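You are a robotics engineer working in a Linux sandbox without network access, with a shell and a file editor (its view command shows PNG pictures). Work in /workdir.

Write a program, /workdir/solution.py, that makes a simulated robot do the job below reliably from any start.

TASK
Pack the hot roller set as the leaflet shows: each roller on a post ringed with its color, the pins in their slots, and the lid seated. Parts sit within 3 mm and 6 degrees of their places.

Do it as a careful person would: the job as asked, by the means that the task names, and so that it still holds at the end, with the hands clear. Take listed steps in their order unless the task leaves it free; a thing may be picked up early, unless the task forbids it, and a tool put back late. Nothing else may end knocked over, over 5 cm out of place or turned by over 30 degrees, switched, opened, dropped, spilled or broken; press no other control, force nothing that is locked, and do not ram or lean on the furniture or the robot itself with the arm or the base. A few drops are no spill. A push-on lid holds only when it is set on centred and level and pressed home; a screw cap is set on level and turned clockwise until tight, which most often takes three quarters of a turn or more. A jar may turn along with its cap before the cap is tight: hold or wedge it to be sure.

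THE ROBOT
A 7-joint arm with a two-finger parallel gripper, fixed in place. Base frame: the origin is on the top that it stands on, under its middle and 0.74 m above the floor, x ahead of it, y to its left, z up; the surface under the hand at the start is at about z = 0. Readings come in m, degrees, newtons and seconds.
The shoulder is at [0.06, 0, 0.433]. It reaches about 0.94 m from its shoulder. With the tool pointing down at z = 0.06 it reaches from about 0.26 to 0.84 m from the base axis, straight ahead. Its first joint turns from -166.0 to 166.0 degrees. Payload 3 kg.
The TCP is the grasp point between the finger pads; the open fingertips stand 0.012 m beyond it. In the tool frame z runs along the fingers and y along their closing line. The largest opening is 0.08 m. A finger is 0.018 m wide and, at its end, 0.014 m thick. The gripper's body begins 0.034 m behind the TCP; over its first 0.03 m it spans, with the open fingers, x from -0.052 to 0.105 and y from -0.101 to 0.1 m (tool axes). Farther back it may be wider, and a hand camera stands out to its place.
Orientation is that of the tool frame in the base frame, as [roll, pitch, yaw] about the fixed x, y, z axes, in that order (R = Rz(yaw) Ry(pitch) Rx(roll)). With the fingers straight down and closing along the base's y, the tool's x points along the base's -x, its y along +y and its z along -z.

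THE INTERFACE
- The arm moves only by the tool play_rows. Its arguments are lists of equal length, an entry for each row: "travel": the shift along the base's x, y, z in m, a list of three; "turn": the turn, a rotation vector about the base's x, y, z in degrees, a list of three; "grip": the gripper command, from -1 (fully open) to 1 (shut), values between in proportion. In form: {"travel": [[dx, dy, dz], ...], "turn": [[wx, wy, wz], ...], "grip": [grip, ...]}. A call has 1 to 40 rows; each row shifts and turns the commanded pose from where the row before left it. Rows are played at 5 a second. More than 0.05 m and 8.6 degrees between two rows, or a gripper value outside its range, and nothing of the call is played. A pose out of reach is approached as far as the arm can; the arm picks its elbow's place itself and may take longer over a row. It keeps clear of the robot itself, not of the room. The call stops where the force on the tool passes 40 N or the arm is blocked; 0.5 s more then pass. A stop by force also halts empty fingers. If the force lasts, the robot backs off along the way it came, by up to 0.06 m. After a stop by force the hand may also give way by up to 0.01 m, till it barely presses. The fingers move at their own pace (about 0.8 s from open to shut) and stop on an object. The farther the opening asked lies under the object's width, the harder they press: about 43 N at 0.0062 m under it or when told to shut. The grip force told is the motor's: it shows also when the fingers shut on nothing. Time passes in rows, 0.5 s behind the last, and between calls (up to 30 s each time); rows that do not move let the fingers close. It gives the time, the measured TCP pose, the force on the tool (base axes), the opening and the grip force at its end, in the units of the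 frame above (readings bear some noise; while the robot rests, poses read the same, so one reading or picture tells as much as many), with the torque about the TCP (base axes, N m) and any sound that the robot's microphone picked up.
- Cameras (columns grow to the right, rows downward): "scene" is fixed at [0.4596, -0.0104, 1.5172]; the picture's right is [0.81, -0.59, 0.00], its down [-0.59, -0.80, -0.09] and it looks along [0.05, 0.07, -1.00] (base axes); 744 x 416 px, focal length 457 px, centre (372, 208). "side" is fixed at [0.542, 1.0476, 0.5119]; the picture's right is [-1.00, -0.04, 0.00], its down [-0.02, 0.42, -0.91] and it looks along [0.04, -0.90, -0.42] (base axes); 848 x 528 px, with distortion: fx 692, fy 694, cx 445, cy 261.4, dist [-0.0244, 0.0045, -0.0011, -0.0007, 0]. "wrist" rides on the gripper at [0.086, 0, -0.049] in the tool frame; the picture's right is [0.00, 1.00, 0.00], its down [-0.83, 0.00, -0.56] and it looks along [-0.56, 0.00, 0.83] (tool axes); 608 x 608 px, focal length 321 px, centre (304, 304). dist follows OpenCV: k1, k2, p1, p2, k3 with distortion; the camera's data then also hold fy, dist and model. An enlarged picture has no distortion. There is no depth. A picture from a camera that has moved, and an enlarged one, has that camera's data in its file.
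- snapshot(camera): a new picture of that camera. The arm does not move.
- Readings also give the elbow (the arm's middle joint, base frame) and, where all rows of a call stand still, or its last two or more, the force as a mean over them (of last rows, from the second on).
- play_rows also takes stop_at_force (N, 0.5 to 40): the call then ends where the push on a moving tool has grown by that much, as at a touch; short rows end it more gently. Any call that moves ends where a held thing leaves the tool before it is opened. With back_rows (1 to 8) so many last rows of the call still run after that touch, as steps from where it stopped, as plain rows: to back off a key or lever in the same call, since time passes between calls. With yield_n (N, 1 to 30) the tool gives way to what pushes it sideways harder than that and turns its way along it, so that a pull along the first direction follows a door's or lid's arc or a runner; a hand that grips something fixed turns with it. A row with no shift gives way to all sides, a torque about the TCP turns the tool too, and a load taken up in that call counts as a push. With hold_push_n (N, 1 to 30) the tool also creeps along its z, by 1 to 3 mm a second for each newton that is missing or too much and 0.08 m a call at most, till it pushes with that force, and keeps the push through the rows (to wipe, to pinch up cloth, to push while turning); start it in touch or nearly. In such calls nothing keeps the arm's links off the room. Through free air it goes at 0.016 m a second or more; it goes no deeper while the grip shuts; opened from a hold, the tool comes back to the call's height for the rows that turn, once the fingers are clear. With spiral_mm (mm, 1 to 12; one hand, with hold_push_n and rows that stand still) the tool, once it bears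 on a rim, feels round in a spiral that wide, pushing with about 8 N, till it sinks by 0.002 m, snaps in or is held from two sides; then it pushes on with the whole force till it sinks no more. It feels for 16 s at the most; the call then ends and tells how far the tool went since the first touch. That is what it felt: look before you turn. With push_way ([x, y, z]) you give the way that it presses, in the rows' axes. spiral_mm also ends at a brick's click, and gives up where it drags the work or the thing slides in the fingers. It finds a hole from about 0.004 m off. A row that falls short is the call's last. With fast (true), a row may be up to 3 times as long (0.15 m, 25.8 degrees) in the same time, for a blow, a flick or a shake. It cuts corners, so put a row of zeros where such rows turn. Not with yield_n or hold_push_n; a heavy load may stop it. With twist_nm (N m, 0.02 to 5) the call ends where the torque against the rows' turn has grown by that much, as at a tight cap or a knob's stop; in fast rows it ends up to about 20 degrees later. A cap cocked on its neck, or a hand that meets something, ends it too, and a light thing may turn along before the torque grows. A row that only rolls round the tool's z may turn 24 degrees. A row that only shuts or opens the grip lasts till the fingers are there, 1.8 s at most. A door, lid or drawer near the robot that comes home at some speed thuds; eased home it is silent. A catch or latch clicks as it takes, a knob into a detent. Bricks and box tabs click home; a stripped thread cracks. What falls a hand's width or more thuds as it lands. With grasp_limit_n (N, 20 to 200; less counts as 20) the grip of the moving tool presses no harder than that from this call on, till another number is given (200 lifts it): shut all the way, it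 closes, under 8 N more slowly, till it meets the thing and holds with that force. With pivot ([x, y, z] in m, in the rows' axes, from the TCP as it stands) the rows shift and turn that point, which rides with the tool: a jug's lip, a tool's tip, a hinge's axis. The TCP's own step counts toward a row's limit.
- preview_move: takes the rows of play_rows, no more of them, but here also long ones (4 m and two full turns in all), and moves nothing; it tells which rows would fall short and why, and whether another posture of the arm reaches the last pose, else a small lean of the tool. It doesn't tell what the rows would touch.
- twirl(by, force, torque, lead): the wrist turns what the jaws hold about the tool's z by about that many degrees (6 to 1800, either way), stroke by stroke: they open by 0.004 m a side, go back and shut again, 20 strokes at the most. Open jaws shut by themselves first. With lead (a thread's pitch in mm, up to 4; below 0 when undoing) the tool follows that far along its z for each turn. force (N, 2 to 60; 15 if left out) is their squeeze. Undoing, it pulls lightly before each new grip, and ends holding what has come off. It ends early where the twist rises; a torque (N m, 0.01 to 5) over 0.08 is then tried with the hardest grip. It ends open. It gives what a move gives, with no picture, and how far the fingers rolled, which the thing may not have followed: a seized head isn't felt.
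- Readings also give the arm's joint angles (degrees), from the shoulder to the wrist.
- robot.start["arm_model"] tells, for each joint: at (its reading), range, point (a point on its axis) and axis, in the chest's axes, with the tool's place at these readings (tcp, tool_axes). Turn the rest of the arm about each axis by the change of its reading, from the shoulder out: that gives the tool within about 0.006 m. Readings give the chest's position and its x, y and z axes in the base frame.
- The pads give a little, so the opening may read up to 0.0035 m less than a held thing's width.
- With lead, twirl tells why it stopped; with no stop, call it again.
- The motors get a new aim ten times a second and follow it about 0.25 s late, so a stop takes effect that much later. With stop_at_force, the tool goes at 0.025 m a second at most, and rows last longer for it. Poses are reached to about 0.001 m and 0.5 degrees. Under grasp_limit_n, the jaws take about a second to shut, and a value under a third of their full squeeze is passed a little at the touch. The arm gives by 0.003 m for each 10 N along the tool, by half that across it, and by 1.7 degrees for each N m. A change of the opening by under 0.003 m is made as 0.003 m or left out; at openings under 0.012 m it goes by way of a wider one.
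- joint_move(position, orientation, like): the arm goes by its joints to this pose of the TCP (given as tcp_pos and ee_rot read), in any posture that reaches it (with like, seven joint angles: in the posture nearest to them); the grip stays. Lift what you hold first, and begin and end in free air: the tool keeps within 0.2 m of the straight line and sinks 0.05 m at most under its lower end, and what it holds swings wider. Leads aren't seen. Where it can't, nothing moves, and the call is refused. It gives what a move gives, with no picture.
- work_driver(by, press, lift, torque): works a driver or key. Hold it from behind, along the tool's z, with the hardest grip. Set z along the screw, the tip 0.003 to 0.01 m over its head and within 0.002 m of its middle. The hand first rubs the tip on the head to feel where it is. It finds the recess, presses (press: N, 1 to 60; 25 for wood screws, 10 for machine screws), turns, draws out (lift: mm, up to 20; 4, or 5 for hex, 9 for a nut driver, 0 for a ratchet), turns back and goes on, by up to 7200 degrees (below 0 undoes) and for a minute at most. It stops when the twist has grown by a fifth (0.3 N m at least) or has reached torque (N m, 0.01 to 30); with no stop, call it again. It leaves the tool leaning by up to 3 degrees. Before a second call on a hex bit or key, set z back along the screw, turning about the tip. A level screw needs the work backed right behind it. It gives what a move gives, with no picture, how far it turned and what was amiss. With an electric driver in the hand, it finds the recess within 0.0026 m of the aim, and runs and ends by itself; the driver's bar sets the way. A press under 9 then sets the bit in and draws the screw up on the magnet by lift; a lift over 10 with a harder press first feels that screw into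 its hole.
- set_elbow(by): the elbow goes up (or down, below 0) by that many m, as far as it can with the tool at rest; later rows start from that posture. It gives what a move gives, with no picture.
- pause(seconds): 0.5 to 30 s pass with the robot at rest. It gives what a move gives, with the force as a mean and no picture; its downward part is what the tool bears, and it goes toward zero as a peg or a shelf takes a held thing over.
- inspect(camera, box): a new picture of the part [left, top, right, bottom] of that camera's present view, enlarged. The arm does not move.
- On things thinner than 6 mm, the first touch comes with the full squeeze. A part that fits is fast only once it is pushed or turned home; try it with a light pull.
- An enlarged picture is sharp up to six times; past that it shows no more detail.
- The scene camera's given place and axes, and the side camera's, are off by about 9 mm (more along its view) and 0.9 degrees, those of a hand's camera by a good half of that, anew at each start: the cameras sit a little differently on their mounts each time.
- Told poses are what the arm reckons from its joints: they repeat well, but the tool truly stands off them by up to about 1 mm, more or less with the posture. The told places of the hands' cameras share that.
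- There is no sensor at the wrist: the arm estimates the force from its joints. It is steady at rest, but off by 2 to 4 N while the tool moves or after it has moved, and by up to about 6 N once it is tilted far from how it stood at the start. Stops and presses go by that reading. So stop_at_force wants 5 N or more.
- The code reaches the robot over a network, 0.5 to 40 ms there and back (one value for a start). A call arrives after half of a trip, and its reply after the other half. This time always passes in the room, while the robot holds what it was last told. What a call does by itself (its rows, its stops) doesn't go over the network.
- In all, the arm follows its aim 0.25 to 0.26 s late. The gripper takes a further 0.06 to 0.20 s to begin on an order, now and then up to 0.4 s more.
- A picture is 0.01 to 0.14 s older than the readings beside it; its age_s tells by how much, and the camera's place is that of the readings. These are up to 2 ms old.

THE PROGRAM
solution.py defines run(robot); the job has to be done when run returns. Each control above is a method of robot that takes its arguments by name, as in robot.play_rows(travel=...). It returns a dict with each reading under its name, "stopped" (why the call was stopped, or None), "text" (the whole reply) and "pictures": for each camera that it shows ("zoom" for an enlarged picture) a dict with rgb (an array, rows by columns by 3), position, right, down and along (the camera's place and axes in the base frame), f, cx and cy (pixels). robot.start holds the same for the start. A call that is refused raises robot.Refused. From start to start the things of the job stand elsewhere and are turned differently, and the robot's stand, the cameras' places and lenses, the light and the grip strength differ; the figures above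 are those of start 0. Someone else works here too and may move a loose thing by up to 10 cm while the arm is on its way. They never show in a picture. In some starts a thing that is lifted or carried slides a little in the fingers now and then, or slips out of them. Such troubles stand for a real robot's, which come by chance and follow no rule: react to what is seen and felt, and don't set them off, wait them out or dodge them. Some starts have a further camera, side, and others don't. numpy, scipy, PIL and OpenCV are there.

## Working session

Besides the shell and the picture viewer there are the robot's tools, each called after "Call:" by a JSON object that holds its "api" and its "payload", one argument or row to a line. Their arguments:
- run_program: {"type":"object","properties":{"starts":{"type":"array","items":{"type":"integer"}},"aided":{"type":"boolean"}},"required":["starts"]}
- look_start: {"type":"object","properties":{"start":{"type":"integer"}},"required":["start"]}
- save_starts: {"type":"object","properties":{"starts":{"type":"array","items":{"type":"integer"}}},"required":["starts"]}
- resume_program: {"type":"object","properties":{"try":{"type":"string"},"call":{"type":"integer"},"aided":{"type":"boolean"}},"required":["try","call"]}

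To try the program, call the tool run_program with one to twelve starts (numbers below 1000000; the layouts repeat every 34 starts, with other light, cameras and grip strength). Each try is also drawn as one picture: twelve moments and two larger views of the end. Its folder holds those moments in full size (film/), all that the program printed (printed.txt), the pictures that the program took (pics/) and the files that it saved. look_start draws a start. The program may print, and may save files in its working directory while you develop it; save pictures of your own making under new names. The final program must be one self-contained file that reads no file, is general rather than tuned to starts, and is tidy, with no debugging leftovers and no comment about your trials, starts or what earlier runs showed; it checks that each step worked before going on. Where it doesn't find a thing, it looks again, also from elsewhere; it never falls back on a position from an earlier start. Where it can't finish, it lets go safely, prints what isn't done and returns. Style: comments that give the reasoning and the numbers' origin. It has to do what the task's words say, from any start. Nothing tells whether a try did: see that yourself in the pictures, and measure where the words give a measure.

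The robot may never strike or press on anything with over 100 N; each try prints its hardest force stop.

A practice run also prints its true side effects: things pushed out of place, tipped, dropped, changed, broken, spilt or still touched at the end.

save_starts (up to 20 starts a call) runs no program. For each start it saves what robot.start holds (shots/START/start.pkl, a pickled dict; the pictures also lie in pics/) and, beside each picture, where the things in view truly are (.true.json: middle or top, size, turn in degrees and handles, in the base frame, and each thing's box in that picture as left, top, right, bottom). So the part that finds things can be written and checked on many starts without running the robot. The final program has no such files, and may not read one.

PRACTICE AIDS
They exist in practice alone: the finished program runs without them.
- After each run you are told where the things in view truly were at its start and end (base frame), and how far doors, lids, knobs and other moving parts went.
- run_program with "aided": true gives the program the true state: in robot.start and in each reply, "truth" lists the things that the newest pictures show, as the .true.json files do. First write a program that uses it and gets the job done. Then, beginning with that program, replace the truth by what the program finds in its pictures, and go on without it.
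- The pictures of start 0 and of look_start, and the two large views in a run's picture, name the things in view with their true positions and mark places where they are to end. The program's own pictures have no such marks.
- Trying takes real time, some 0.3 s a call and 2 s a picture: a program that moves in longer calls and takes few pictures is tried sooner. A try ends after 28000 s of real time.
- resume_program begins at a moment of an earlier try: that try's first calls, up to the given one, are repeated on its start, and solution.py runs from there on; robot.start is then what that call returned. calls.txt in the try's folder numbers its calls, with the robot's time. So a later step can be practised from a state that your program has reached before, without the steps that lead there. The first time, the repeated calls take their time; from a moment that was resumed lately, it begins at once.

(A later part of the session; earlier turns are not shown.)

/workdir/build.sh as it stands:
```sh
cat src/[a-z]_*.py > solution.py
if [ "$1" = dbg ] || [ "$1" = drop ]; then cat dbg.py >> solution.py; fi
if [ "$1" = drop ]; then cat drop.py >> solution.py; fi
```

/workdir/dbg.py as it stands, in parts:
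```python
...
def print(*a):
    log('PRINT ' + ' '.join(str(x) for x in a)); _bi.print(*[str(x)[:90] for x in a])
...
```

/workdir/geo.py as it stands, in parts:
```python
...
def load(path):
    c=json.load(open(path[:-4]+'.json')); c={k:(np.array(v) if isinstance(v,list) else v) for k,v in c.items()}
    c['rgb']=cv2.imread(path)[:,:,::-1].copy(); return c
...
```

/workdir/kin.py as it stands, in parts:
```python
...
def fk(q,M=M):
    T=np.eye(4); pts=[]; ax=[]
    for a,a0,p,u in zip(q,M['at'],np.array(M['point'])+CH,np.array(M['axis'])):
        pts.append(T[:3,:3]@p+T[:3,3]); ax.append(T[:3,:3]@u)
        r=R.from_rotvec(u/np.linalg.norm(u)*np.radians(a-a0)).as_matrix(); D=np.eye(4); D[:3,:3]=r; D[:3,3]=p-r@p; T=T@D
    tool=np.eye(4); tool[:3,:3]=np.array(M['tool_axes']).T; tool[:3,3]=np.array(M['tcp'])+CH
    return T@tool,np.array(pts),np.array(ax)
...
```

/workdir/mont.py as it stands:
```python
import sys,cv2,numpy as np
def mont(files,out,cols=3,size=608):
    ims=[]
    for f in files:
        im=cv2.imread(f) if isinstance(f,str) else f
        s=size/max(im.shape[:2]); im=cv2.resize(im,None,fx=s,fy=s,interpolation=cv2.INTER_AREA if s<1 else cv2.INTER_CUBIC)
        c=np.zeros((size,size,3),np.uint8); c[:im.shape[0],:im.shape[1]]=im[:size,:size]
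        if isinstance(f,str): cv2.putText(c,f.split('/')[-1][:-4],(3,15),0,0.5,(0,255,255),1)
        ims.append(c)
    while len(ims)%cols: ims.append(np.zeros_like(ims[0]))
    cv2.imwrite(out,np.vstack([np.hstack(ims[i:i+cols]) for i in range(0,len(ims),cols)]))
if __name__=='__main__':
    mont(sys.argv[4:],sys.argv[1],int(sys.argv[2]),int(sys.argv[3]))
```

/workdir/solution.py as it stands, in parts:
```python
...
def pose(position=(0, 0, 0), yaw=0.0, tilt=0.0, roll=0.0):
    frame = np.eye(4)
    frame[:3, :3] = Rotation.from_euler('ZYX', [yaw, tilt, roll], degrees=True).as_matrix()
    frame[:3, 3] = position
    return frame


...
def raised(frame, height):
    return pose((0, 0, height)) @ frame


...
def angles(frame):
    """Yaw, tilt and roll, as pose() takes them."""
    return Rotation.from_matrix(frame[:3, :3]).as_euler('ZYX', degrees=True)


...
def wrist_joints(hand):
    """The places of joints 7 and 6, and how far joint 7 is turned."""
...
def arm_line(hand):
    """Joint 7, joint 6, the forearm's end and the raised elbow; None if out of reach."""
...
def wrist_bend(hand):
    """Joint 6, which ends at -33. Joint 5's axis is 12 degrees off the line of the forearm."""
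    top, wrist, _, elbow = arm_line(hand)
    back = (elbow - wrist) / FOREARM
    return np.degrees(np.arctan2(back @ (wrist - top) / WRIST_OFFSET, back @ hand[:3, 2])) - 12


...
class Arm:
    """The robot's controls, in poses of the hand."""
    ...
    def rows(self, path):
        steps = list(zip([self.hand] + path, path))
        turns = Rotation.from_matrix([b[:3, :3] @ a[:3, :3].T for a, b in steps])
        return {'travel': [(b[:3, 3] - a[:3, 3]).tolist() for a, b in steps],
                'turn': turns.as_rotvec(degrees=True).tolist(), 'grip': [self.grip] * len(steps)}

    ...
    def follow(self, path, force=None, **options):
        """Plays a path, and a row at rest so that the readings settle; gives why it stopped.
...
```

Call:
{"api": "run_program", "payload": {
  "starts": [206,215,216,209,210,217]
}}

```text
start 206: the program ran to its end; ended at 633 s after 448 calls; force stops 0; side effects: none; picture: runs/060_start206/film.png
truly, at the start (base frame, m): roller heater middle [0.272, 0.189, 0.046], turned -94.0 degrees; jumbo roller middle [0.167, -0.252, 0.031], turned -147.0 degrees; jumbo roller middle [0.329, -0.335, 0.031], turned 145.0 degrees; jumbo roller middle [0.354, -0.047, 0.031], turned -169.0 degrees; jumbo roller middle [0.449, 0.07, 0.031], turned -179.0 degrees; large roller middle [0.371, -0.14, 0.031], turned 111.0 degrees; large roller middle [0.446, -0.023, 0.031], turned -68.0 degrees; large roller middle [0.127, 0.247, 0.031], turned -125.0 degrees; small roller middle [0.435, -0.169, 0.031], turned 90.0 degrees; small roller middle [0.485, -0.232, 0.031], turned 112.0 degrees; roller pin middle [0.289, 0.426, 0.035], turned -97.0 degrees; roller pin middle [0.319, 0.422, 0.035], turned -97.0 degrees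; roller pin middle [0.349, 0.419, 0.035], turned -97.0 degrees; roller pin middle [0.375, 0.415, 0.035], turned -97.0 degrees; roller pin middle [0.405, 0.412, 0.035], turned -97.0 degrees; roller lid middle [0.401, 0.638, 0.051], turned 125.0 degrees
truly, at the end (base frame, m): roller heater middle [0.272, 0.189, 0.046], turned -94.0 degrees; jumbo roller middle [0.303, 0.186, 0.077], turned -47.0 degrees; jumbo roller middle [0.308, 0.241, 0.077], turned -115.0 degrees; jumbo roller middle [0.312, 0.296, 0.077], turned -113.0 degrees; jumbo roller middle [0.3, 0.131, 0.077], turned -153.0 degrees; large roller middle [0.245, 0.305, 0.077], turned -133.0 degrees; large roller middle [0.239, 0.211, 0.077], turned 19.0 degrees; large roller middle [0.241, 0.259, 0.077], turned -113.0 degrees; small roller middle [0.233, 0.127, 0.077], turned 146.0 degrees; small roller middle [0.235, 0.167, 0.077], turned -162.0 degrees; roller pin middle [0.289, 0.074, 0.08], turned -94.0 degrees; roller pin middle [0.241, 0.078, 0.08], turned -94.0 degrees; roller pin middle [0.218, 0.08, 0.08], turned -94.0 degrees; roller pin middle [0.265, 0.076, 0.08], turned -94.0 degrees; roller pin middle [0.313, 0.072, 0.08], turned 86.0 degrees; roller lid middle [0.273, 0.19, 0.09], turned 86.0 degrees
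Setback: the pin slipped out of the fingers.
406 pin 12 [0.123 0.441 0.003] [-0.  1.  0.] [ 2. 15. -0.] [0.295 0.072 0.099] [176. -67.   0.] 0
Setback: the pin slipped out of the fingers.
558 pin 13 [0.362 0.307 0.003] [-0.  1.  0.] [-10.  30.   0.] [0.324 0.07  0.101] [176. -60.   0.] 5
Done: all rollers and pins are packed and the lid is seated.

start 215: the program ran to its end; ended at 1192 s after 731 calls; force stops 0; side effects: none; picture: runs/060_start215/film.png
truly, at the start (base frame, m): roller heater middle [0.178, -0.348, 0.046], turned -162.0 degrees; jumbo roller middle [0.285, -0.784, 0.031], turned 73.0 degrees; jumbo roller middle [0.392, -0.65, 0.031], turned -79.0 degrees; jumbo roller middle [0.502, -0.661, 0.031], turned -131.0 degrees; jumbo roller middle [0.176, -0.652, 0.031], turned 176.0 degrees; large roller middle [0.171, -0.514, 0.031], turned 130.0 degrees; large roller middle [0.292, -0.524, 0.031], turned -97.0 degrees; large roller middle [0.454, -0.366, 0.031], turned 127.0 degrees; small roller middle [0.451, -0.46, 0.031], turned -41.0 degrees; small roller middle [0.349, -0.529, 0.031], turned -38.0 degrees; roller pin middle [0.168, -0.13, 0.035], turned -92.0 degrees; roller pin middle [0.198, -0.131, 0.035], turned -92.0 degrees; roller pin middle [0.228, -0.131, 0.035], turned -92.0 degrees; roller pin middle [0.255, -0.132, 0.035], turned -92.0 degrees; roller pin middle [0.285, -0.133, 0.035], turned -92.0 degrees; roller lid middle [0.38, 0.111, 0.051], turned -49.0 degrees
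truly, at the end (base frame, m): roller heater middle [0.178, -0.347, 0.046], turned -162.0 degrees; jumbo roller middle [0.241, -0.362, 0.077], turned 91.0 degrees; jumbo roller middle [0.293, -0.344, 0.077], turned -62.0 degrees; jumbo roller middle [0.136, -0.395, 0.077], turned -174.0 degrees; jumbo roller middle [0.188, -0.378, 0.077], turned -150.0 degrees; large roller middle [0.231, -0.293, 0.077], turned 133.0 degrees; large roller middle [0.187, -0.307, 0.077], turned -19.0 degrees; large roller middle [0.276, -0.279, 0.077], turned -154.0 degrees; small roller middle [0.145, -0.321, 0.077], turned -24.0 degrees; small roller middle [0.106, -0.334, 0.077], turned -4.0 degrees; roller pin middle [0.078, -0.406, 0.08], turned 18.0 degrees; roller pin middle [0.193, -0.206, 0.003], turned 114.0 degrees; roller pin middle [0.071, -0.381, 0.08], turned 18.0 degrees; roller pin middle [0.057, -0.338, 0.08], turned 18.0 degrees; roller pin middle [0.086, -0.426, 0.08], turned -162.0 degrees; roller lid middle [0.38, 0.111, 0.051], turned -49.0 degrees
341 pin None [ 0.283 -0.133  0.004] [0. 0. 1.] [-94.  10.   0.] [ 0.287 -0.163  0.066] [-87.  10.   0.] 2
Setback: the pin slipped out of the fingers.
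443 pin None [ 0.287 -0.161  0.004] [0. 0. 1.] [-86.   0.   0.] [ 0.28  -0.148  0.066] [-92.   0.   0.] 4
Setback: the fingers did not get hold of the pin.
Setback: the pin slipped out of the fingers.
659 pin rake [ 0.353 -0.195  0.003] [-0.  1.  0.] [-75.   0.   0.] [ 0.418 -0.183  0.018] [-75.   0.   0.] 217
746 pin 13 [ 0.469 -0.183  0.003] [-0.  1.  0.] [  2. -25.   0.] [ 0.089 -0.44   0.1  ] [-72.  65.  -0.] 3
Setback: no grip leaves room for the pin.
Setback: no grip leaves room for the pin.
Setback: no grip leaves room for the pin.
Setback: no grip leaves room for the pin.
Setback: no grip leaves room for the pin.
Setback: no grip leaves room for the pin.
Setback: no grip leaves room for the pin.
Setback: no grip leaves room for the pin.
Setback: no grip leaves room for the pin.
Setback: no grip leaves room for the pin.
Setback: no grip leaves room for the pin.
Setback: no grip leaves room for the pin.
Not done; still to be packed: 1 x pin, 1 x lid.

start 216: the program ran to its end; ended at 1242 s after 753 calls; force stops 11, the hardest at 104 N; side effects: none; picture: runs/060_start216/film.png
truly, at the start (base frame, m): roller heater middle [0.397, -0.333, 0.046], turned -95.0 degrees; jumbo roller middle [0.32, -0.781, 0.031], turned 27.0 degrees; jumbo roller middle [0.389, -0.659, 0.031], turned -46.0 degrees; jumbo roller middle [0.512, -0.537, 0.031], turned 31.0 degrees; jumbo roller middle [0.134, -0.757, 0.031], turned 157.0 degrees; large roller middle [0.223, -0.349, 0.031], turned -133.0 degrees; large roller middle [0.133, -0.608, 0.031], turned -54.0 degrees; large roller middle [0.23, -0.456, 0.031], turned -179.0 degrees; small roller middle [0.157, -0.442, 0.031], turned -70.0 degrees; small roller middle [0.479, -0.672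, 0.031], turned 12.0 degrees; roller pin middle [0.147, -0.206, 0.035], turned -83.0 degrees; roller pin middle [0.177, -0.202, 0.035], turned -83.0 degrees; roller pin middle [0.207, -0.198, 0.035], turned -83.0 degrees; roller pin middle [0.233, -0.195, 0.035], turned -83.0 degrees; roller pin middle [0.263, -0.191, 0.035], turned -83.0 degrees; roller lid middle [0.328, 0.085, 0.051], turned -25.0 degrees
truly, at the end (base frame, m): roller heater middle [0.397, -0.333, 0.046], turned -95.0 degrees; jumbo roller middle [0.437, -0.227, 0.077], turned 67.0 degrees; jumbo roller middle [0.433, -0.281, 0.077], turned -52.0 degrees; jumbo roller middle [0.423, -0.391, 0.077], turned -4.0 degrees; jumbo roller middle [0.428, -0.336, 0.077], turned 167.0 degrees; large roller middle [0.371, -0.217, 0.077], turned -123.0 degrees; large roller middle [0.367, -0.263, 0.077], turned -59.0 degrees; large roller middle [0.363, -0.31, 0.077], turned 160.0 degrees; small roller middle [0.359, -0.354, 0.077], turned -75.0 degrees; small roller middle [0.356, -0.395, 0.077], turned 7.0 degrees; roller pin middle [0.435, -0.45, 0.08], turned 85.0 degrees; roller pin middle [0.3, -0.306, 0.003], turned -18.0 degrees; roller pin middle [0.364, -0.444, 0.08], turned -95.0 degrees; roller pin middle [0.387, -0.446, 0.08], turned -95.0 degrees; roller pin middle [0.411, -0.448, 0.08], turned -95.0 degrees; roller lid middle [0.328, 0.085, 0.051], turned -25.0 degrees
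Setback: the pin slipped out of the fingers.
Setback: the pin slipped out of the fingers.
516 pin rake [ 0.292 -0.338  0.003] [-0.  1.  0.] [ 15. -30.   0.] [ 0.185 -0.444  0.021] [ 15. -30.   0.] 206
555 pin rake [ 0.168 -0.241  0.013] [ 1.    0.   -0.02] [0. 0. 0.] [ 0.153 -0.298  0.035] [0. 0. 0.] 78
601 pin 13 [ 0.154 -0.242  0.003] [-0.  1.  0.] [-79.  45.   0.] [ 0.429 -0.45   0.107] [ -5. -37.   0.] 3
656 pin rake [ 0.292 -0.337  0.003] [-0.  1.  0.] [  0. -30.   0.] [ 0.186 -0.355  0.021] [  0. -30.   0.] 212
698 pin rake [ 0.291 -0.337  0.003] [-0.  1.  0.] [  0. -30.   0.] [ 0.186 -0.355  0.021] [  0. -30.   0.] 206
750 pin rake [ 0.291 -0.337  0.003] [-0.  1.  0.] [  0. -30.   0.] [ 0.186 -0.355  0.021] [  0. -30.   0.] 201
802 pin rake [ 0.292 -0.337  0.003] [-0.  1.  0.] [-15. -30.   0.] [ 0.186 -0.356  0.021] [-15. -30.   0.] 205
855 pin rake [ 0.292 -0.337  0.003] [-0.  1.  0.] [  0. -30.   0.] [ 0.186 -0.355  0.021] [  0. -30.   0.] 196
Setback: no grip leaves room for the pin.
939 pin rake [ 0.291 -0.337  0.003] [-0.  1.  0.] [  0. -30.   0.] [ 0.186 -0.355  0.021] [  0. -30.   0.] 211
990 pin rake [ 0.291 -0.337  0.003] [-0.  1.  0.] [  0. -30.   0.] [ 0.186 -0.355  0.021] [  0. -30.   0.] 206
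1042 pin rake [ 0.292 -0.337  0.003] [-0.  1.  0.] [  0. -30.   0.] [ 0.186 -0.355  0.021] [  0. -30.   0.] 201
1095 pin rake [ 0.291 -0.337  0.003] [-0.  1.  0.] [  0. -30.   0.] [ 0.186 -0.355  0.021] [  0. -30.   0.] 196
Setback: no grip leaves room for the pin.
1179 pin rake [ 0.292 -0.337  0.003] [-0.  1.  0.] [  0. -30.   0.] [ 0.186 -0.355  0.021] [  0. -30.   0.] 212
Not done; still to be packed: 1 x pin, 1 x lid.

start 209: the program ran to its end; ended at 565 s after 456 calls; force stops 0; side effects: none; picture: runs/060_start209/film.png
truly, at the start (base frame, m): roller heater middle [0.451, -0.24, 0.046], turned 178.0 degrees; jumbo roller middle [-0.008, -0.31, 0.031], turned -31.0 degrees; jumbo roller middle [0.106, -0.385, 0.031], turned 7.0 degrees; jumbo roller middle [0.27, -0.386, 0.031], turned 153.0 degrees; jumbo roller middle [0.225, -0.288, 0.031], turned 132.0 degrees; large roller middle [0.373, -0.046, 0.031], turned 144.0 degrees; large roller middle [0.289, -0.102, 0.031], turned -144.0 degrees; large roller middle [0.466, -0.071, 0.031], turned 101.0 degrees; small roller middle [0.086, -0.268, 0.031], turned 8.0 degrees; small roller middle [0.167, -0.211, 0.031], turned -176.0 degrees; roller pin middle [0.673, -0.176, 0.035], turned -158.0 degrees; roller pin middle [0.684, -0.204, 0.035], turned -158.0 degrees; roller pin middle [0.695, -0.232, 0.035], turned -158.0 degrees; roller pin middle [0.705, -0.256, 0.035], turned -158.0 degrees; roller pin middle [0.717, -0.284, 0.035], turned -158.0 degrees; roller lid middle [0.889, -0.155, 0.051], turned 75.0 degrees
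truly, at the end (base frame, m): roller heater middle [0.451, -0.24, 0.046], turned 178.0 degrees; jumbo roller middle [0.449, -0.272, 0.077], turned 43.0 degrees; jumbo roller middle [0.505, -0.274, 0.077], turned 50.0 degrees; jumbo roller middle [0.559, -0.276, 0.077], turned -165.0 degrees; jumbo roller middle [0.394, -0.27, 0.077], turned 159.0 degrees; large roller middle [0.566, -0.209, 0.077], turned 157.0 degrees; large roller middle [0.519, -0.207, 0.077], turned -130.0 degrees; large roller middle [0.473, -0.206, 0.077], turned 98.0 degrees; small roller middle [0.387, -0.203, 0.077], turned 36.0 degrees; small roller middle [0.428, -0.205, 0.077], turned -150.0 degrees; roller pin middle [0.341, -0.187, 0.08], turned 177.0 degrees; roller pin middle [0.653, -0.201, 0.027], turned -58.0 degrees; roller pin middle [0.695, -0.232, 0.035], turned -158.0 degrees; roller pin middle [0.339, -0.211, 0.08], turned 177.0 degrees; roller pin middle [0.718, -0.287, 0.035], turned -158.0 degrees; roller lid middle [0.889, -0.155, 0.051], turned 75.0 degrees
Setback: the pin slipped out of the fingers.
Not done; still to be packed: 3 x pin, 1 x lid.

start 210: the program ran to its end; ended at 590 s after 421 calls; force stops 0; side effects: none; picture: runs/060_start210/film.png
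truly, at the start (base frame, m): roller heater middle [0.138, 0.317, 0.046], turned 177.0 degrees; jumbo roller middle [0.317, 0.015, 0.031], turned 82.0 degrees; jumbo roller middle [0.372, 0.1, 0.031], turned -146.0 degrees; jumbo roller middle [0.495, 0.054, 0.031], turned 14.0 degrees; jumbo roller middle [0.189, 0.165, 0.031], turned -27.0 degrees; large roller middle [0.568, -0.004, 0.031], turned -118.0 degrees; large roller middle [0.482, -0.18, 0.031], turned -93.0 degrees; large roller middle [0.257, -0.093, 0.031], turned 47.0 degrees; small roller middle [0.442, 0.225, 0.031], turned -124.0 degrees; small roller middle [0.368, 0.337, 0.031], turned 128.0 degrees; roller pin middle [0.107, 0.493, 0.035], turned -112.0 degrees; roller pin middle [0.135, 0.482, 0.035], turned -112.0 degrees; roller pin middle [0.162, 0.471, 0.035], turned -112.0 degrees; roller pin middle [0.187, 0.461, 0.035], turned -112.0 degrees; roller pin middle [0.215, 0.45, 0.035], turned -112.0 degrees; roller lid middle [0.401, 0.747, 0.051], turned -92.0 degrees
truly, at the end (base frame, m): roller heater middle [0.138, 0.317, 0.046], turned 177.0 degrees; jumbo roller middle [0.246, 0.279, 0.077], turned 139.0 degrees; jumbo roller middle [0.191, 0.281, 0.077], turned -150.0 degrees; jumbo roller middle [0.137, 0.284, 0.077], turned 132.0 degrees; jumbo roller middle [0.082, 0.288, 0.077], turned 120.0 degrees; large roller middle [0.159, 0.351, 0.077], turned -107.0 degrees; large roller middle [0.207, 0.348, 0.077], turned -66.0 degrees; large roller middle [0.254, 0.346, 0.077], turned 163.0 degrees; small roller middle [0.116, 0.353, 0.077], turned -20.0 degrees; small roller middle [0.076, 0.355, 0.077], turned -130.0 degrees; roller pin middle [0.023, 0.276, 0.08], turned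 -3.0 degrees; roller pin middle [0.134, 0.482, 0.035], turned -112.0 degrees; roller pin middle [0.162, 0.47, 0.035], turned -113.0 degrees; roller pin middle [0.187, 0.461, 0.035], turned -112.0 degrees; roller pin middle [0.155, 0.419, 0.003], turned 79.0 degrees; roller lid middle [0.401, 0.747, 0.051], turned -92.0 degrees
Setback: the pin slipped out of the fingers.
Not done; still to be packed: 4 x pin, 1 x lid.

start 217: the program ran to its end; ended at 2372 s after 1691 calls; force stops 0; side effects: none; picture: runs/060_start217/film.png
truly, at the start (base frame, m): roller heater middle [0.156, 0.446, 0.046], turned -5.0 degrees; jumbo roller middle [0.403, 0.16, 0.031], turned 74.0 degrees; jumbo roller middle [0.398, -0.074, 0.031], turned 29.0 degrees; jumbo roller middle [0.381, 0.347, 0.031], turned 86.0 degrees; jumbo roller middle [0.297, -0.108, 0.031], turned -34.0 degrees; large roller middle [0.465, 0.147, 0.031], turned 160.0 degrees; large roller middle [0.419, 0.265, 0.031], turned 130.0 degrees; large roller middle [0.139, 0.25, 0.031], turned -159.0 degrees; small roller middle [0.226, 0.154, 0.031], turned 177.0 degrees; small roller middle [0.31, 0.277, 0.031], turned 13.0 degrees; roller pin middle [0.084, 0.593, 0.035], turned -89.0 degrees; roller pin middle [0.114, 0.593, 0.035], turned -89.0 degrees; roller pin middle [0.144, 0.594, 0.035], turned -89.0 degrees; roller pin middle [0.171, 0.595, 0.035], turned -89.0 degrees; roller pin middle [0.201, 0.596, 0.035], turned -89.0 degrees; roller lid middle [0.175, 0.781, 0.051], turned 11.0 degrees
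truly, at the end (base frame, m): roller heater middle [0.156, 0.446, 0.046], turned -5.0 degrees; jumbo roller middle [0.213, 0.472, 0.077], turned 159.0 degrees; jumbo roller middle [0.048, 0.487, 0.077], turned 144.0 degrees; jumbo roller middle [0.104, 0.482, 0.077], turned 152.0 degrees; jumbo roller middle [0.159, 0.478, 0.077], turned 43.0 degrees; large roller middle [0.086, 0.416, 0.077], turned 140.0 degrees; large roller middle [0.133, 0.413, 0.077], turned 126.0 degrees; large roller middle [0.038, 0.421, 0.077], turned -120.0 degrees; small roller middle [0.217, 0.405, 0.077], turned -68.0 degrees; small roller middle [0.176, 0.408, 0.077], turned 83.0 degrees; roller pin middle [0.267, 0.434, 0.08], turned 175.0 degrees; roller pin middle [0.27, 0.461, 0.08], turned 175.0 degrees; roller pin middle [0.266, 0.413, 0.08], turned -5.0 degrees; roller pin middle [0.272, 0.482, 0.08], turned 175.0 degrees; roller pin middle [0.213, 0.569, 0.012], turned 12.0 degrees; roller lid middle [0.175, 0.781, 0.051], turned 11.0 degrees
Setback: the jumbo roller slipped out of the fingers.
107 jumbo 2 [ 0.307 -0.038  0.02 ] [-0.  1.  0.] [97. 30.  0.] [0.158 0.477 0.104] [-125.  -60.    0.] 6
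Setback: the pin slipped out of the fingers.
Setback: a pin is not to be seen.
Setback: the pin slipped out of the fingers.
678 pin rake [0.267 0.617 0.003] [-0.  1.  0.] [-120.    0.    0.] [0.342 0.624 0.018] [-120.    0.    0.] 213
748 pin None [0.346 0.681 0.003] [-0.  1.  0.] [87.  0.  0.] [0.468 0.095 0.013] [-8.  0.  0.] 2
802 pin 11 [0.523 0.086 0.003] [-0.  1.  0.] [172.  30.   0.] [0.267 0.427 0.103] [ 85. -52.   0.] -1
Setback: a pin is not to be seen.
Setback: a pin is not to be seen.
Setback: a pin is not to be seen.
Setback: a pin is not to be seen.
Setback: a pin is not to be seen.
Setback: a pin is not to be seen.
Setback: a pin is not to be seen.
Setback: a pin is not to be seen.
Setback: a pin is not to be seen.
Setback: a pin is not to be seen.
Setback: a pin is not to be seen.
Setback: a pin is not to be seen.
Setback: a pin is not to be seen.
Setback: a pin is not to be seen.
Setback: a pin is not to be seen.
Setback: a pin is not to be seen.
Setback: a pin is not to be seen.
Setback: a pin is not to be seen.
Setback: a pin is not to be seen.
Setback: a pin is not to be seen.
Setback: a pin is not to be seen.
Setback: a pin is not to be seen.
Setback: a pin is not to be seen.
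Setback: a pin is not to be seen.
Not done; still to be packed: 1 x pin, 1 x lid.
```

```bash
cd /workdir
sh build.sh; awk '$2>510 && $2<560' runs/060_start216/calls.txt | cut -c1-150; echo; awk '$2>654 && $2<700' runs/060_start216/calls.txt| cut -c1-150; ls runs/060_start216/pics | tail -5
```

```text
366 514.1 s play_rows
367 515.9 s joint_move
368 521.3 s preview_move
369 521.3 s preview_move
370 522.0 s play_rows
371 522.1 s preview_move
372 526.8 s play_rows
373 529.2 s play_rows
374 530.2 s play_rows
375 533.3 s play_rows
376 533.3 s preview_move
377 537.3 s play_rows
378 538.0 s joint_move
379 538.1 s preview_move
380 540.2 s play_rows
381 540.2 s snapshot
382 540.4 s preview_move
383 543.7 s play_rows
384 543.7 s snapshot
385 543.8 s preview_move
386 547.3 s play_rows
387 547.3 s snapshot
388 547.5 s preview_move
389 551.0 s play_rows
390 551.0 s snapshot
391 551.1 s preview_move
392 554.6 s play_rows
393 554.7 s snapshot

455 656.3 s play_rows
456 656.4 s snapshot
457 665.2 s preview_move
458 665.2 s preview_move
459 665.9 s play_rows
460 666.0 s preview_move
461 669.7 s play_rows
462 672.0 s play_rows
463 673.0 s play_rows
464 676.2 s play_rows
465 676.2 s preview_move
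466 679.7 s play_rows
467 681.4 s joint_move
468 681.5 s preview_move
469 683.6 s play_rows
470 683.6 s snapshot
471 683.8 s preview_move
472 687.1 s play_rows
473 687.1 s snapshot
474 687.2 s preview_move
475 690.5 s play_rows
476 690.5 s snapshot
477 690.6 s preview_move
478 694.2 s play_rows
479 694.2 s snapshot
480 694.3 s preview_move
481 697.6 s play_rows
482 697.7 s snapshot
804_wrist.png
807_wrist.json
807_wrist.png
810_wrist.json
810_wrist.png
```

View /workdir/runs/060_start216/film.png

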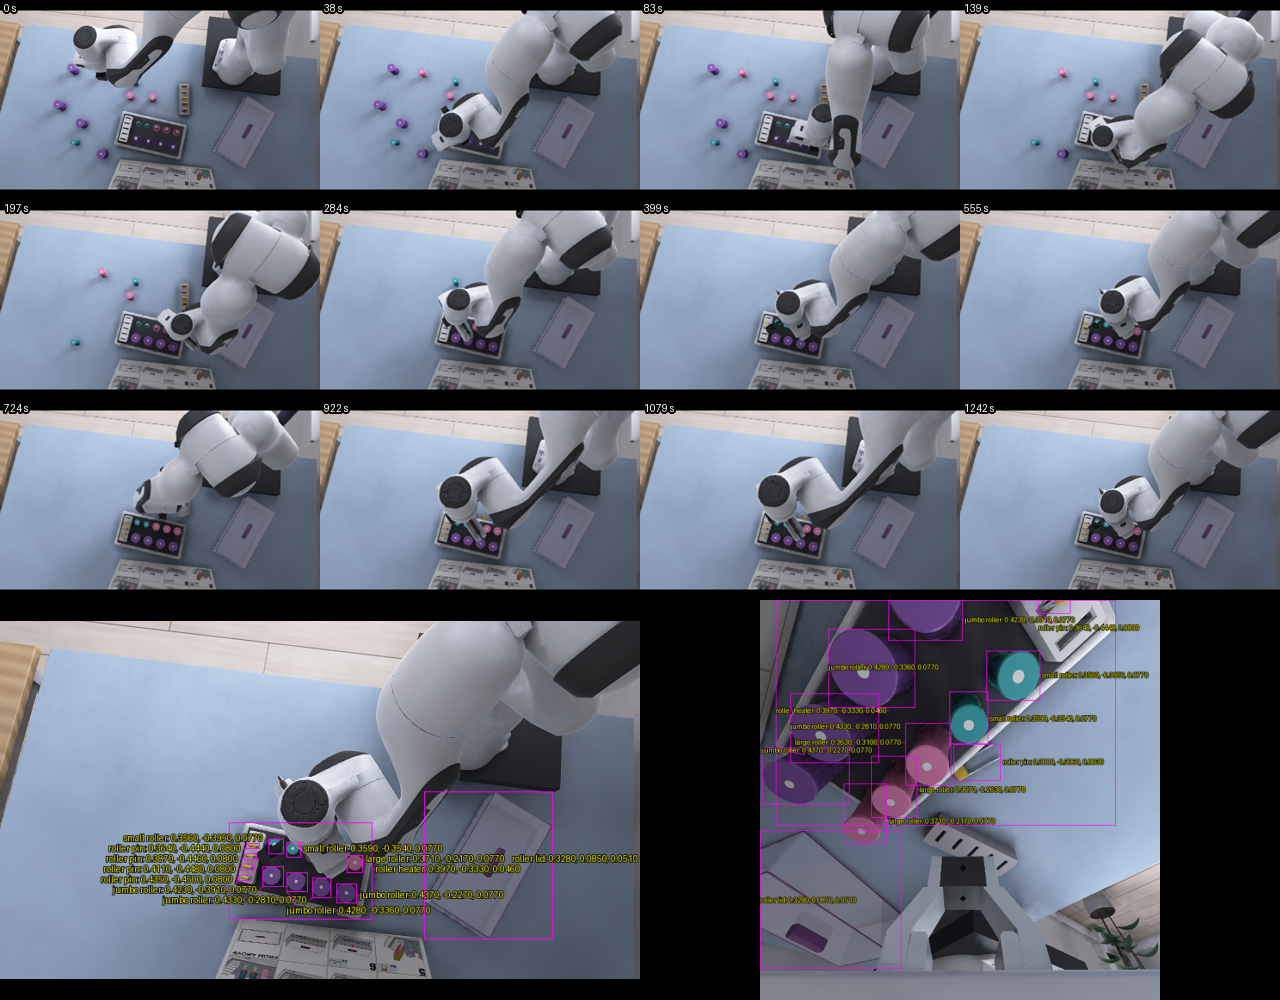

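```bash
cd /workdir; cat cand_060.py > solution.py; cat >> solution.py <<'EOF'


def run(robot):
    arm = Arm(robot); arm.grip = 1
    def show(t): print(t, arm.reading['tcp_pos'], angles(arm.hand).round(1), arm.reading['wrist_force'], arm.reading['joint angles'], arm.reading['elbow'], (arm.reading.get('stopped') or '')[:150])
    show('start'); print('bend', wrist_bend(arm.hand))
    h = arm.hand
    print(robot.preview_move(**arm.rows([raised(h, -z) for z in np.arange(0.01, 0.065, 0.01)]))['text'][:600])
    f0 = np.array(arm.reading['wrist_force'])
    for z in (0.015, 0.03, 0.038, 0.042, 0.045, 0.047, 0.049, 0.051):
        stopped = arm.follow([raised(h, -z)], 5); show(z)
        if stopped or np.linalg.norm(np.array(arm.reading['wrist_force']) - f0) > 7: break
    robot.snapshot(camera='scene'); robot.snapshot(camera='wrist')
    try: robot.snapshot(camera='side')
    except Exception as e: print(e)
EOF
```

```text
(no output)
```

Call:
{"api": "resume_program", "payload": {
  "try": "060_start216",
  "call": 372
}}

```text
start 216: the program ran to its end; ended at 531 s after 7 calls; force stops 0; side effects: none; picture: runs/061_start216/film.png
truly, at the start (base frame, m): roller heater middle [0.397, -0.333, 0.046], turned -95.0 degrees; jumbo roller middle [0.32, -0.781, 0.031], turned 27.0 degrees; jumbo roller middle [0.389, -0.659, 0.031], turned -46.0 degrees; jumbo roller middle [0.512, -0.537, 0.031], turned 31.0 degrees; jumbo roller middle [0.134, -0.757, 0.031], turned 157.0 degrees; large roller middle [0.223, -0.349, 0.031], turned -133.0 degrees; large roller middle [0.133, -0.608, 0.031], turned -54.0 degrees; large roller middle [0.23, -0.456, 0.031], turned -179.0 degrees; small roller middle [0.157, -0.442, 0.031], turned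 -70.0 degrees; small roller middle [0.479, -0.672, 0.031], turned 12.0 degrees; roller pin middle [0.147, -0.206, 0.035], turned -83.0 degrees; roller pin middle [0.177, -0.202, 0.035], turned -83.0 degrees; roller pin middle [0.207, -0.198, 0.035], turned -83.0 degrees; roller pin middle [0.233, -0.195, 0.035], turned -83.0 degrees; roller pin middle [0.263, -0.191, 0.035], turned -83.0 degrees; roller lid middle [0.328, 0.085, 0.051], turned -25.0 degrees
truly, at the end (base frame, m): roller heater middle [0.397, -0.333, 0.046], turned -95.0 degrees; jumbo roller middle [0.438, -0.227, 0.077], turned 67.0 degrees; jumbo roller middle [0.434, -0.281, 0.077], turned -52.0 degrees; jumbo roller middle [0.424, -0.391, 0.077], turned -4.0 degrees; jumbo roller middle [0.428, -0.337, 0.077], turned 167.0 degrees; large roller middle [0.371, -0.217, 0.077], turned -123.0 degrees; large roller middle [0.368, -0.263, 0.077], turned -59.0 degrees; large roller middle [0.364, -0.31, 0.077], turned 160.0 degrees; small roller middle [0.36, -0.354, 0.077], turned -75.0 degrees; small roller middle [0.356, -0.395, 0.077], turned 7.0 degrees; roller pin middle [0.173, -0.272, 0.012], turned -79.0 degrees; roller pin middle [0.3, -0.306, 0.003], turned -18.0 degrees; roller pin middle [0.364, -0.444, 0.08], turned -95.0 degrees; roller pin middle [0.386, -0.446, 0.08], turned -95.0 degrees; roller pin middle [0.41, -0.448, 0.08], turned -95.0 degrees; roller lid middle [0.328, 0.085, 0.051], turned -25.0 degrees
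start [0.3071, -0.2844, 0.0816] [ 14.9 -29.9  -0.1] [0.9, -2.8, -1.5] [-36.0, 28.3, -14.8, 146.3, 103.4, 34.3, -164.7] [0.2259, -0.1461, 0.6742] 
bend -5.584169320021463
every row is in reach
0.015 [0.3069, -0.2849, 0.0668] [ 14.9 -29.9  -0.1] [0.5, -2.4, -1.1] [-36.2, 31.4, -14.6, 144.6, 105.6, 35.2, -166.8] [0.2361, -0.154, 0.661] 
0.03 [0.3067, -0.2847, 0.0516] [ 14.9 -29.9  -0.1] [0.0, -1.8, -0.4] [-36.4, 34.4, -14.3, 143.1, 107.6, 36.0, -168.7] [0.245, -0.1609, 0.649] 
0.038 [0.3073, -0.2851, 0.0481] [ 15.  -30.1  -0.5] [-1.0, -1.2, 0.2] [-36.4, 35.1, -14.4, 142.7, 108.7, 36.4, -169.8] [0.2469, -0.163, 0.646] stopped in row 2: the force on the tool changed by as much as was asked; the commanded pose now lies on the row's line, as far along as the tool got
```

```bash
cd /workdir; sh build.sh; python3 - <<'EOF'
import pickle, glob, numpy as np
from solution import *
st = pickle.load(open(sorted(glob.glob('shots/*/start.pkl'))[0], 'rb'))
m = st['arm_model']; print(m)
h = pose((0.3073, -0.2851, 0.0481), 15, -30); print(wrist_joints(h)[2], 45 - wrist_joints(h)[2], wrist_bend(h), arm_line(h))
EOF
cat kin.py; ls runs/061_start216/pics | tail -8
```

```text
{'at': [4.11, -6.1, 4.32, 137.79, 0.61, 48.26, 8.01], 'range': [[-164.0, 164.0], [-99.0, 99.0], [-164.0, 164.0], [6.0, 174.0], [-164.0, 164.0], [-33.0, 179.0], [-209.0, 119.0]], 'point': [[0.06, 0.0, 0.0], [0.06, 0.0, 0.0], [0.0265, -0.0024, 0.3142], [0.1076, 0.0097, 0.323], [0.4458, 0.058, 0.1291], [0.4458, 0.058, 0.1291], [0.533, 0.0703, 0.0222]], 'axis': [[0.0, 0.0, 1.0], [-0.0717, 0.9974, 0.0], [-0.106, -0.0076, 0.9943], [-0.1462, 0.9892, -0.008], [0.7394, 0.1039, -0.6652], [-0.1392, 0.9903, -0.0001], [0.0007, 0.0, -1.0]], 'slides': [False, False, False, False, False, False, False], 'tcp': [0.5331, 0.0703, -0.0778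], 'tool_axes': [[-1.0, 0.0002, -0.0007], [0.0002, 1.0, 0.0], [0.0007, 0.0, -1.0]]}
98.2952200445819 -53.295220044581896 -7.322113785281959 (array([ 0.20732668, -0.31188777,  0.22736726]), array([ 0.19540937, -0.22492985,  0.2337153 ]), array([ 0.24731568, -0.21998338,  0.26340143]), array([ 0.19569431, -0.22540318,  0.62651491]))
import pickle,numpy as np
from scipy.spatial.transform import Rotation as R
M=pickle.load(open('shots/0/start.pkl','rb'))['arm_model']; CH=np.array([0,0,.433])
def fk(q,M=M):
    T=np.eye(4); pts=[]; ax=[]
    for a,a0,p,u in zip(q,M['at'],np.array(M['point'])+CH,np.array(M['axis'])):
        pts.append(T[:3,:3]@p+T[:3,3]); ax.append(T[:3,:3]@u)
        r=R.from_rotvec(u/np.linalg.norm(u)*np.radians(a-a0)).as_matrix(); D=np.eye(4); D[:3,:3]=r; D[:3,3]=p-r@p; T=T@D
    tool=np.eye(4); tool[:3,:3]=np.array(M['tool_axes']).T; tool[:3,3]=np.array(M['tcp'])+CH
    return T@tool,np.array(pts),np.array(ax)
if __name__=='__main__':
    import solution as S
    a=np.array([-26,27,53,145,130,-28,-109.]); 
    T,p,_=fk(a); print(T.round(3),p.round(3),S.polar(T[:3,3]))
    b=np.array([S.polar(T[:3,3])[1],-10,0,130,0,55,0])
    for s in np.linspace(0,1,11):
        T,p,_=fk(a+(b-a)*s); print(round(s,1),T[:3,3].round(3),T[:3,2].round(2))
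    c=pickle.load(open('runs/013_start65/ctx.pkl','rb'))
    for i in (19,20,21): h=c[i]['hand']; print(h[:3,3],S.polar(h[:3,3]),S.wrist_turn(h))
421_scene.json
421_scene.png
422_wrist.json
422_wrist.png
423_side.json
423_side.png
```

```bash
cd /workdir; python3 mont.py pics/p061.png 2 700 runs/061_start216/pics/421_scene.png runs/061_start216/pics/423_side.png runs/061_start216/pics/422_wrist.png; python3 - <<'EOF'
from kin import *
for q in ([-36.0, 28.3, -14.8, 146.3, 103.4, 34.3, -164.7], [-36.4, 35.1, -14.4, 142.7, 108.7, 36.4, -169.8]):
    T,p,ax=fk(q); print(T.round(3)); print(p.round(3)); print(ax.round(2))
EOF
```

```text
[[-0.838 -0.257  0.481  0.307]
 [-0.223  0.966  0.127 -0.285]
 [-0.497 -0.001 -0.868  0.082]
 [ 0.     0.     0.     1.   ]]
[[ 0.06   0.     0.433]
 [ 0.06   0.     0.433]
 [ 0.181 -0.088  0.711]
 [ 0.226 -0.146  0.673]
 [ 0.272 -0.269  0.303]
 [ 0.272 -0.269  0.303]
 [ 0.259 -0.297  0.168]]
[[ 0.    0.    1.  ]
 [ 0.59  0.81  0.  ]
 [ 0.38 -0.28  0.88]
 [ 0.75  0.65 -0.12]
 [-0.02 -0.16 -0.99]
 [ 0.47 -0.87  0.13]
 [ 0.48  0.13 -0.87]]
[[-0.836 -0.254  0.486  0.307]
 [-0.224  0.967  0.121 -0.285]
 [-0.5   -0.007 -0.866  0.048]
 [ 0.     0.     0.     1.   ]]
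[[ 0.06   0.     0.433]
 [ 0.06   0.     0.433]
 [ 0.206 -0.108  0.692]
 [ 0.247 -0.163  0.646]
 [ 0.275 -0.276  0.27 ]
 [ 0.275 -0.276  0.27 ]
 [ 0.258 -0.298  0.135]]
[[ 0.    0.    1.  ]
 [ 0.59  0.8   0.  ]
 [ 0.46 -0.34  0.82]
 [ 0.74  0.66 -0.14]
 [-0.07 -0.13 -0.99]
 [ 0.4  -0.91  0.1 ]
 [ 0.49  0.12 -0.87]]
```

View /workdir/pics/p061.png

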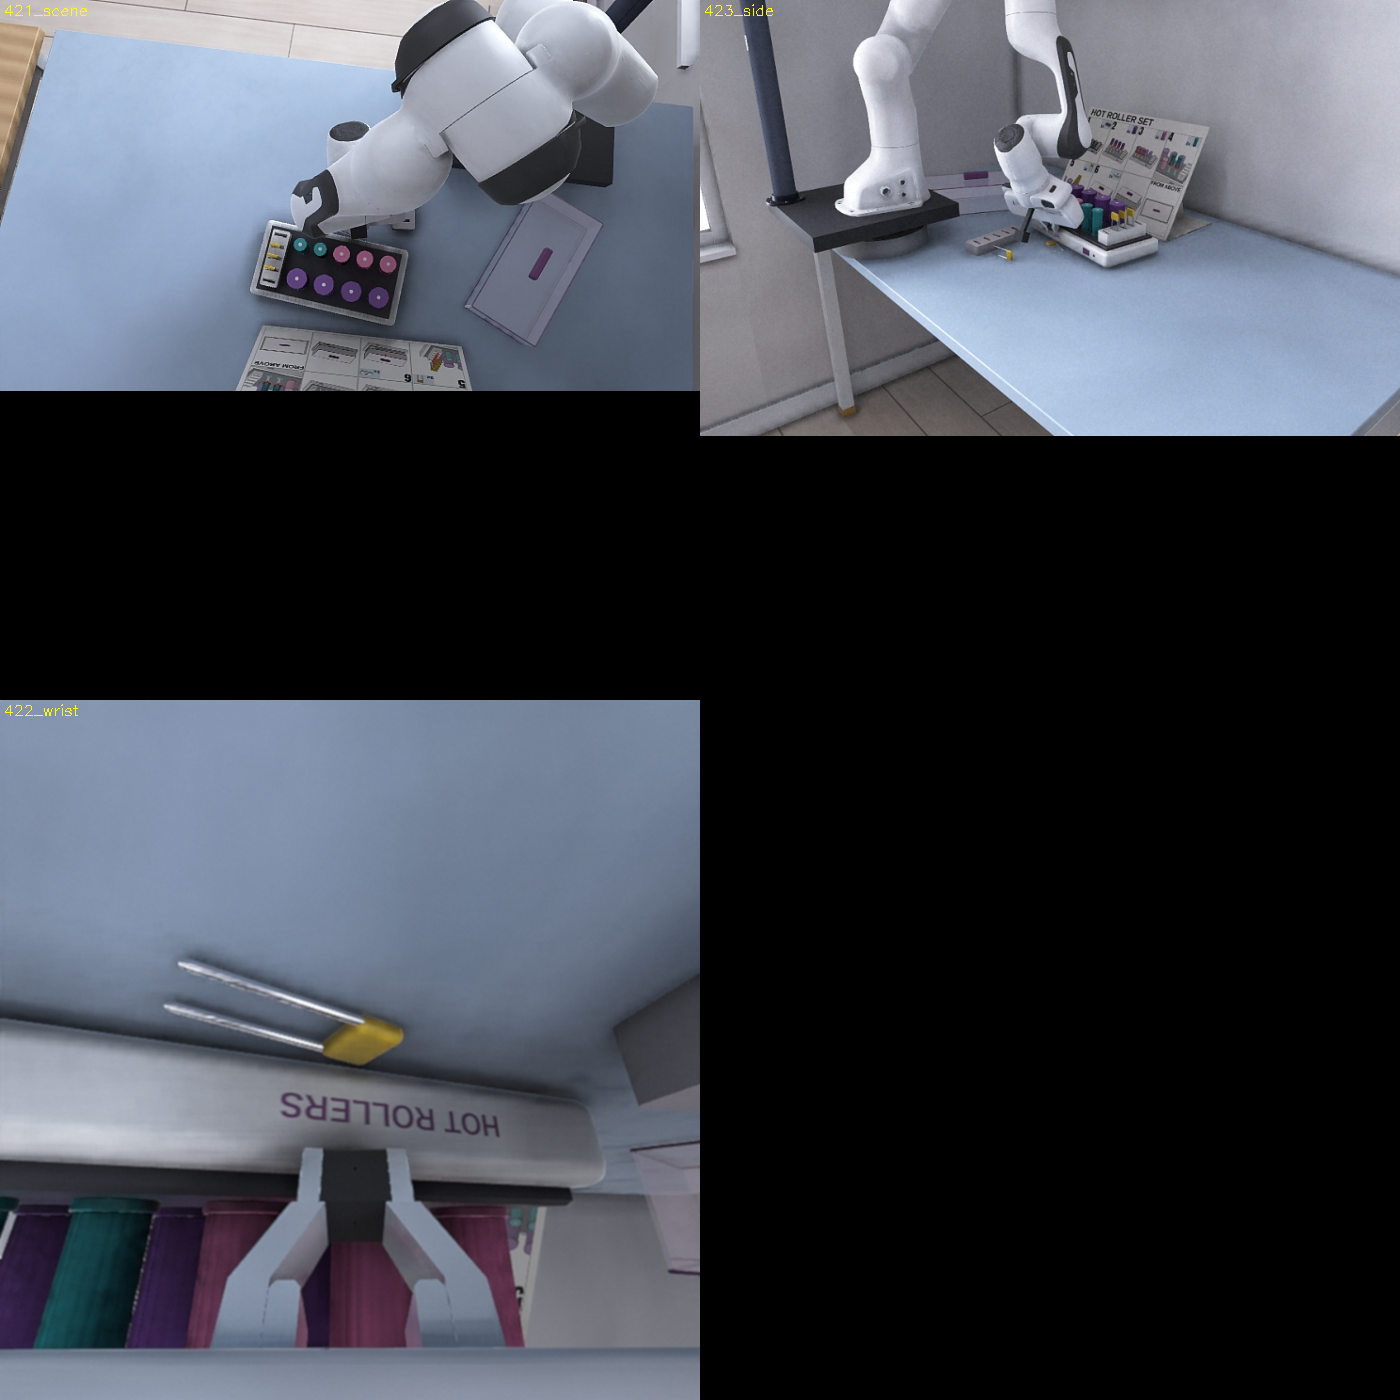

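```bash
cd /workdir; for s in 209 210 217; do ls runs/060_start$s/pics/*wrist.png | sed 's/.*\///' | sort -n | awk '{printf "%d:%s ", NR-1, $1}' | sed 's/_wrist.png//g' | cut -c1-900; echo; done; L() { ls runs/060_start$1/pics/*wrist.png | sort -t/ -k4 -n | sed -n "$2p"; }; python3 mont.py pics/p060.png 4 400 $(L 209 46,53) $(L 210 43,50)
```

```text
0:000 1:005 2:008 3:012 4:016 5:021 6:025 7:030 8:034 9:037 10:041 11:044 12:052 13:063 14:070 15:078 16:089 17:096 18:103 19:114 20:121 21:128 22:138 23:145 24:152 25:162 26:169 27:176 28:186 29:192 30:199 31:209 32:215 33:222 34:233 35:239 36:246 37:256 38:262 39:265 40:272 41:282 42:289 43:295 44:310 45:316 46:319 47:323 48:326 49:332 50:335 51:338 52:344 53:355 54:361 55:368 56:371 57:378 58:381 59:384 60:389 61:393 62:396 63:402 64:405 65:411 66:414 67:417 68:423 69:426 70:429 71:435 72:439 73:442 74:447 75:450 76:453 77:459 78:462 79:465 80:471 81:474 82:477 83:484 84:487 85:493 86:497 87:500 

0:000 1:004 2:008 3:011 4:016 5:020 6:025 7:029 8:035 9:038 10:042 11:045 12:050 13:058 14:069 15:076 16:080 17:088 18:099 19:106 20:113 21:124 22:131 23:137 24:148 25:156 26:163 27:173 28:180 29:187 30:197 31:204 32:210 33:220 34:228 35:236 36:245 37:252 38:258 39:268 40:274 41:279 42:285 43:296 44:302 45:308 46:323 47:326 48:329 49:336 50:339 51:342 52:350 53:353 54:356 55:359 56:365 57:368 58:374 59:377 60:383 61:386 62:389 63:394 64:398 65:401 66:408 67:411 68:418 69:421 70:424 71:429 72:432 73:435 74:441 75:445 76:448 77:456 78:459 79:462 80:465 

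0:000 1:006 2:009 3:013 4:016 5:021 6:025 7:028 8:033 9:038 10:041 11:046 12:051 13:063 14:084 15:087 16:091 17:094 18:098 19:106 20:118 21:125 22:129 23:136 24:146 25:153 26:160 27:170 28:177 29:184 30:194 31:201 32:208 33:218 34:224 35:231 36:241 37:248 38:255 39:264 40:272 41:278 42:288 43:295 44:301 45:311 46:317 47:320 48:328 49:338 50:345 51:351 52:366 53:369 54:372 55:375 56:379 57:383 58:386 59:389 60:392 61:396 62:400 63:404 64:407 65:410 66:413 67:417 68:420 69:424 70:432 71:442 72:448 73:455 74:465 75:471 76:478 77:492 78:495 79:498 80:501 81:505 82:522 83:525 84:528 85:531 86:535 87:541 88:551 89:559 90:562 91:565 92:568 93:571 94:578 95:588 96:594 97:598 98:607 99:610 100:613 101:616 102:620 103:624 104:627 105:630 106:633 107:636 108:641 109:644 110:647 111:650 112:653 113:656 114:660 115:664 116:667 117:670 118:674 119:678 120:681 121:685 122:688 123:692 124:696 125:699 12
```

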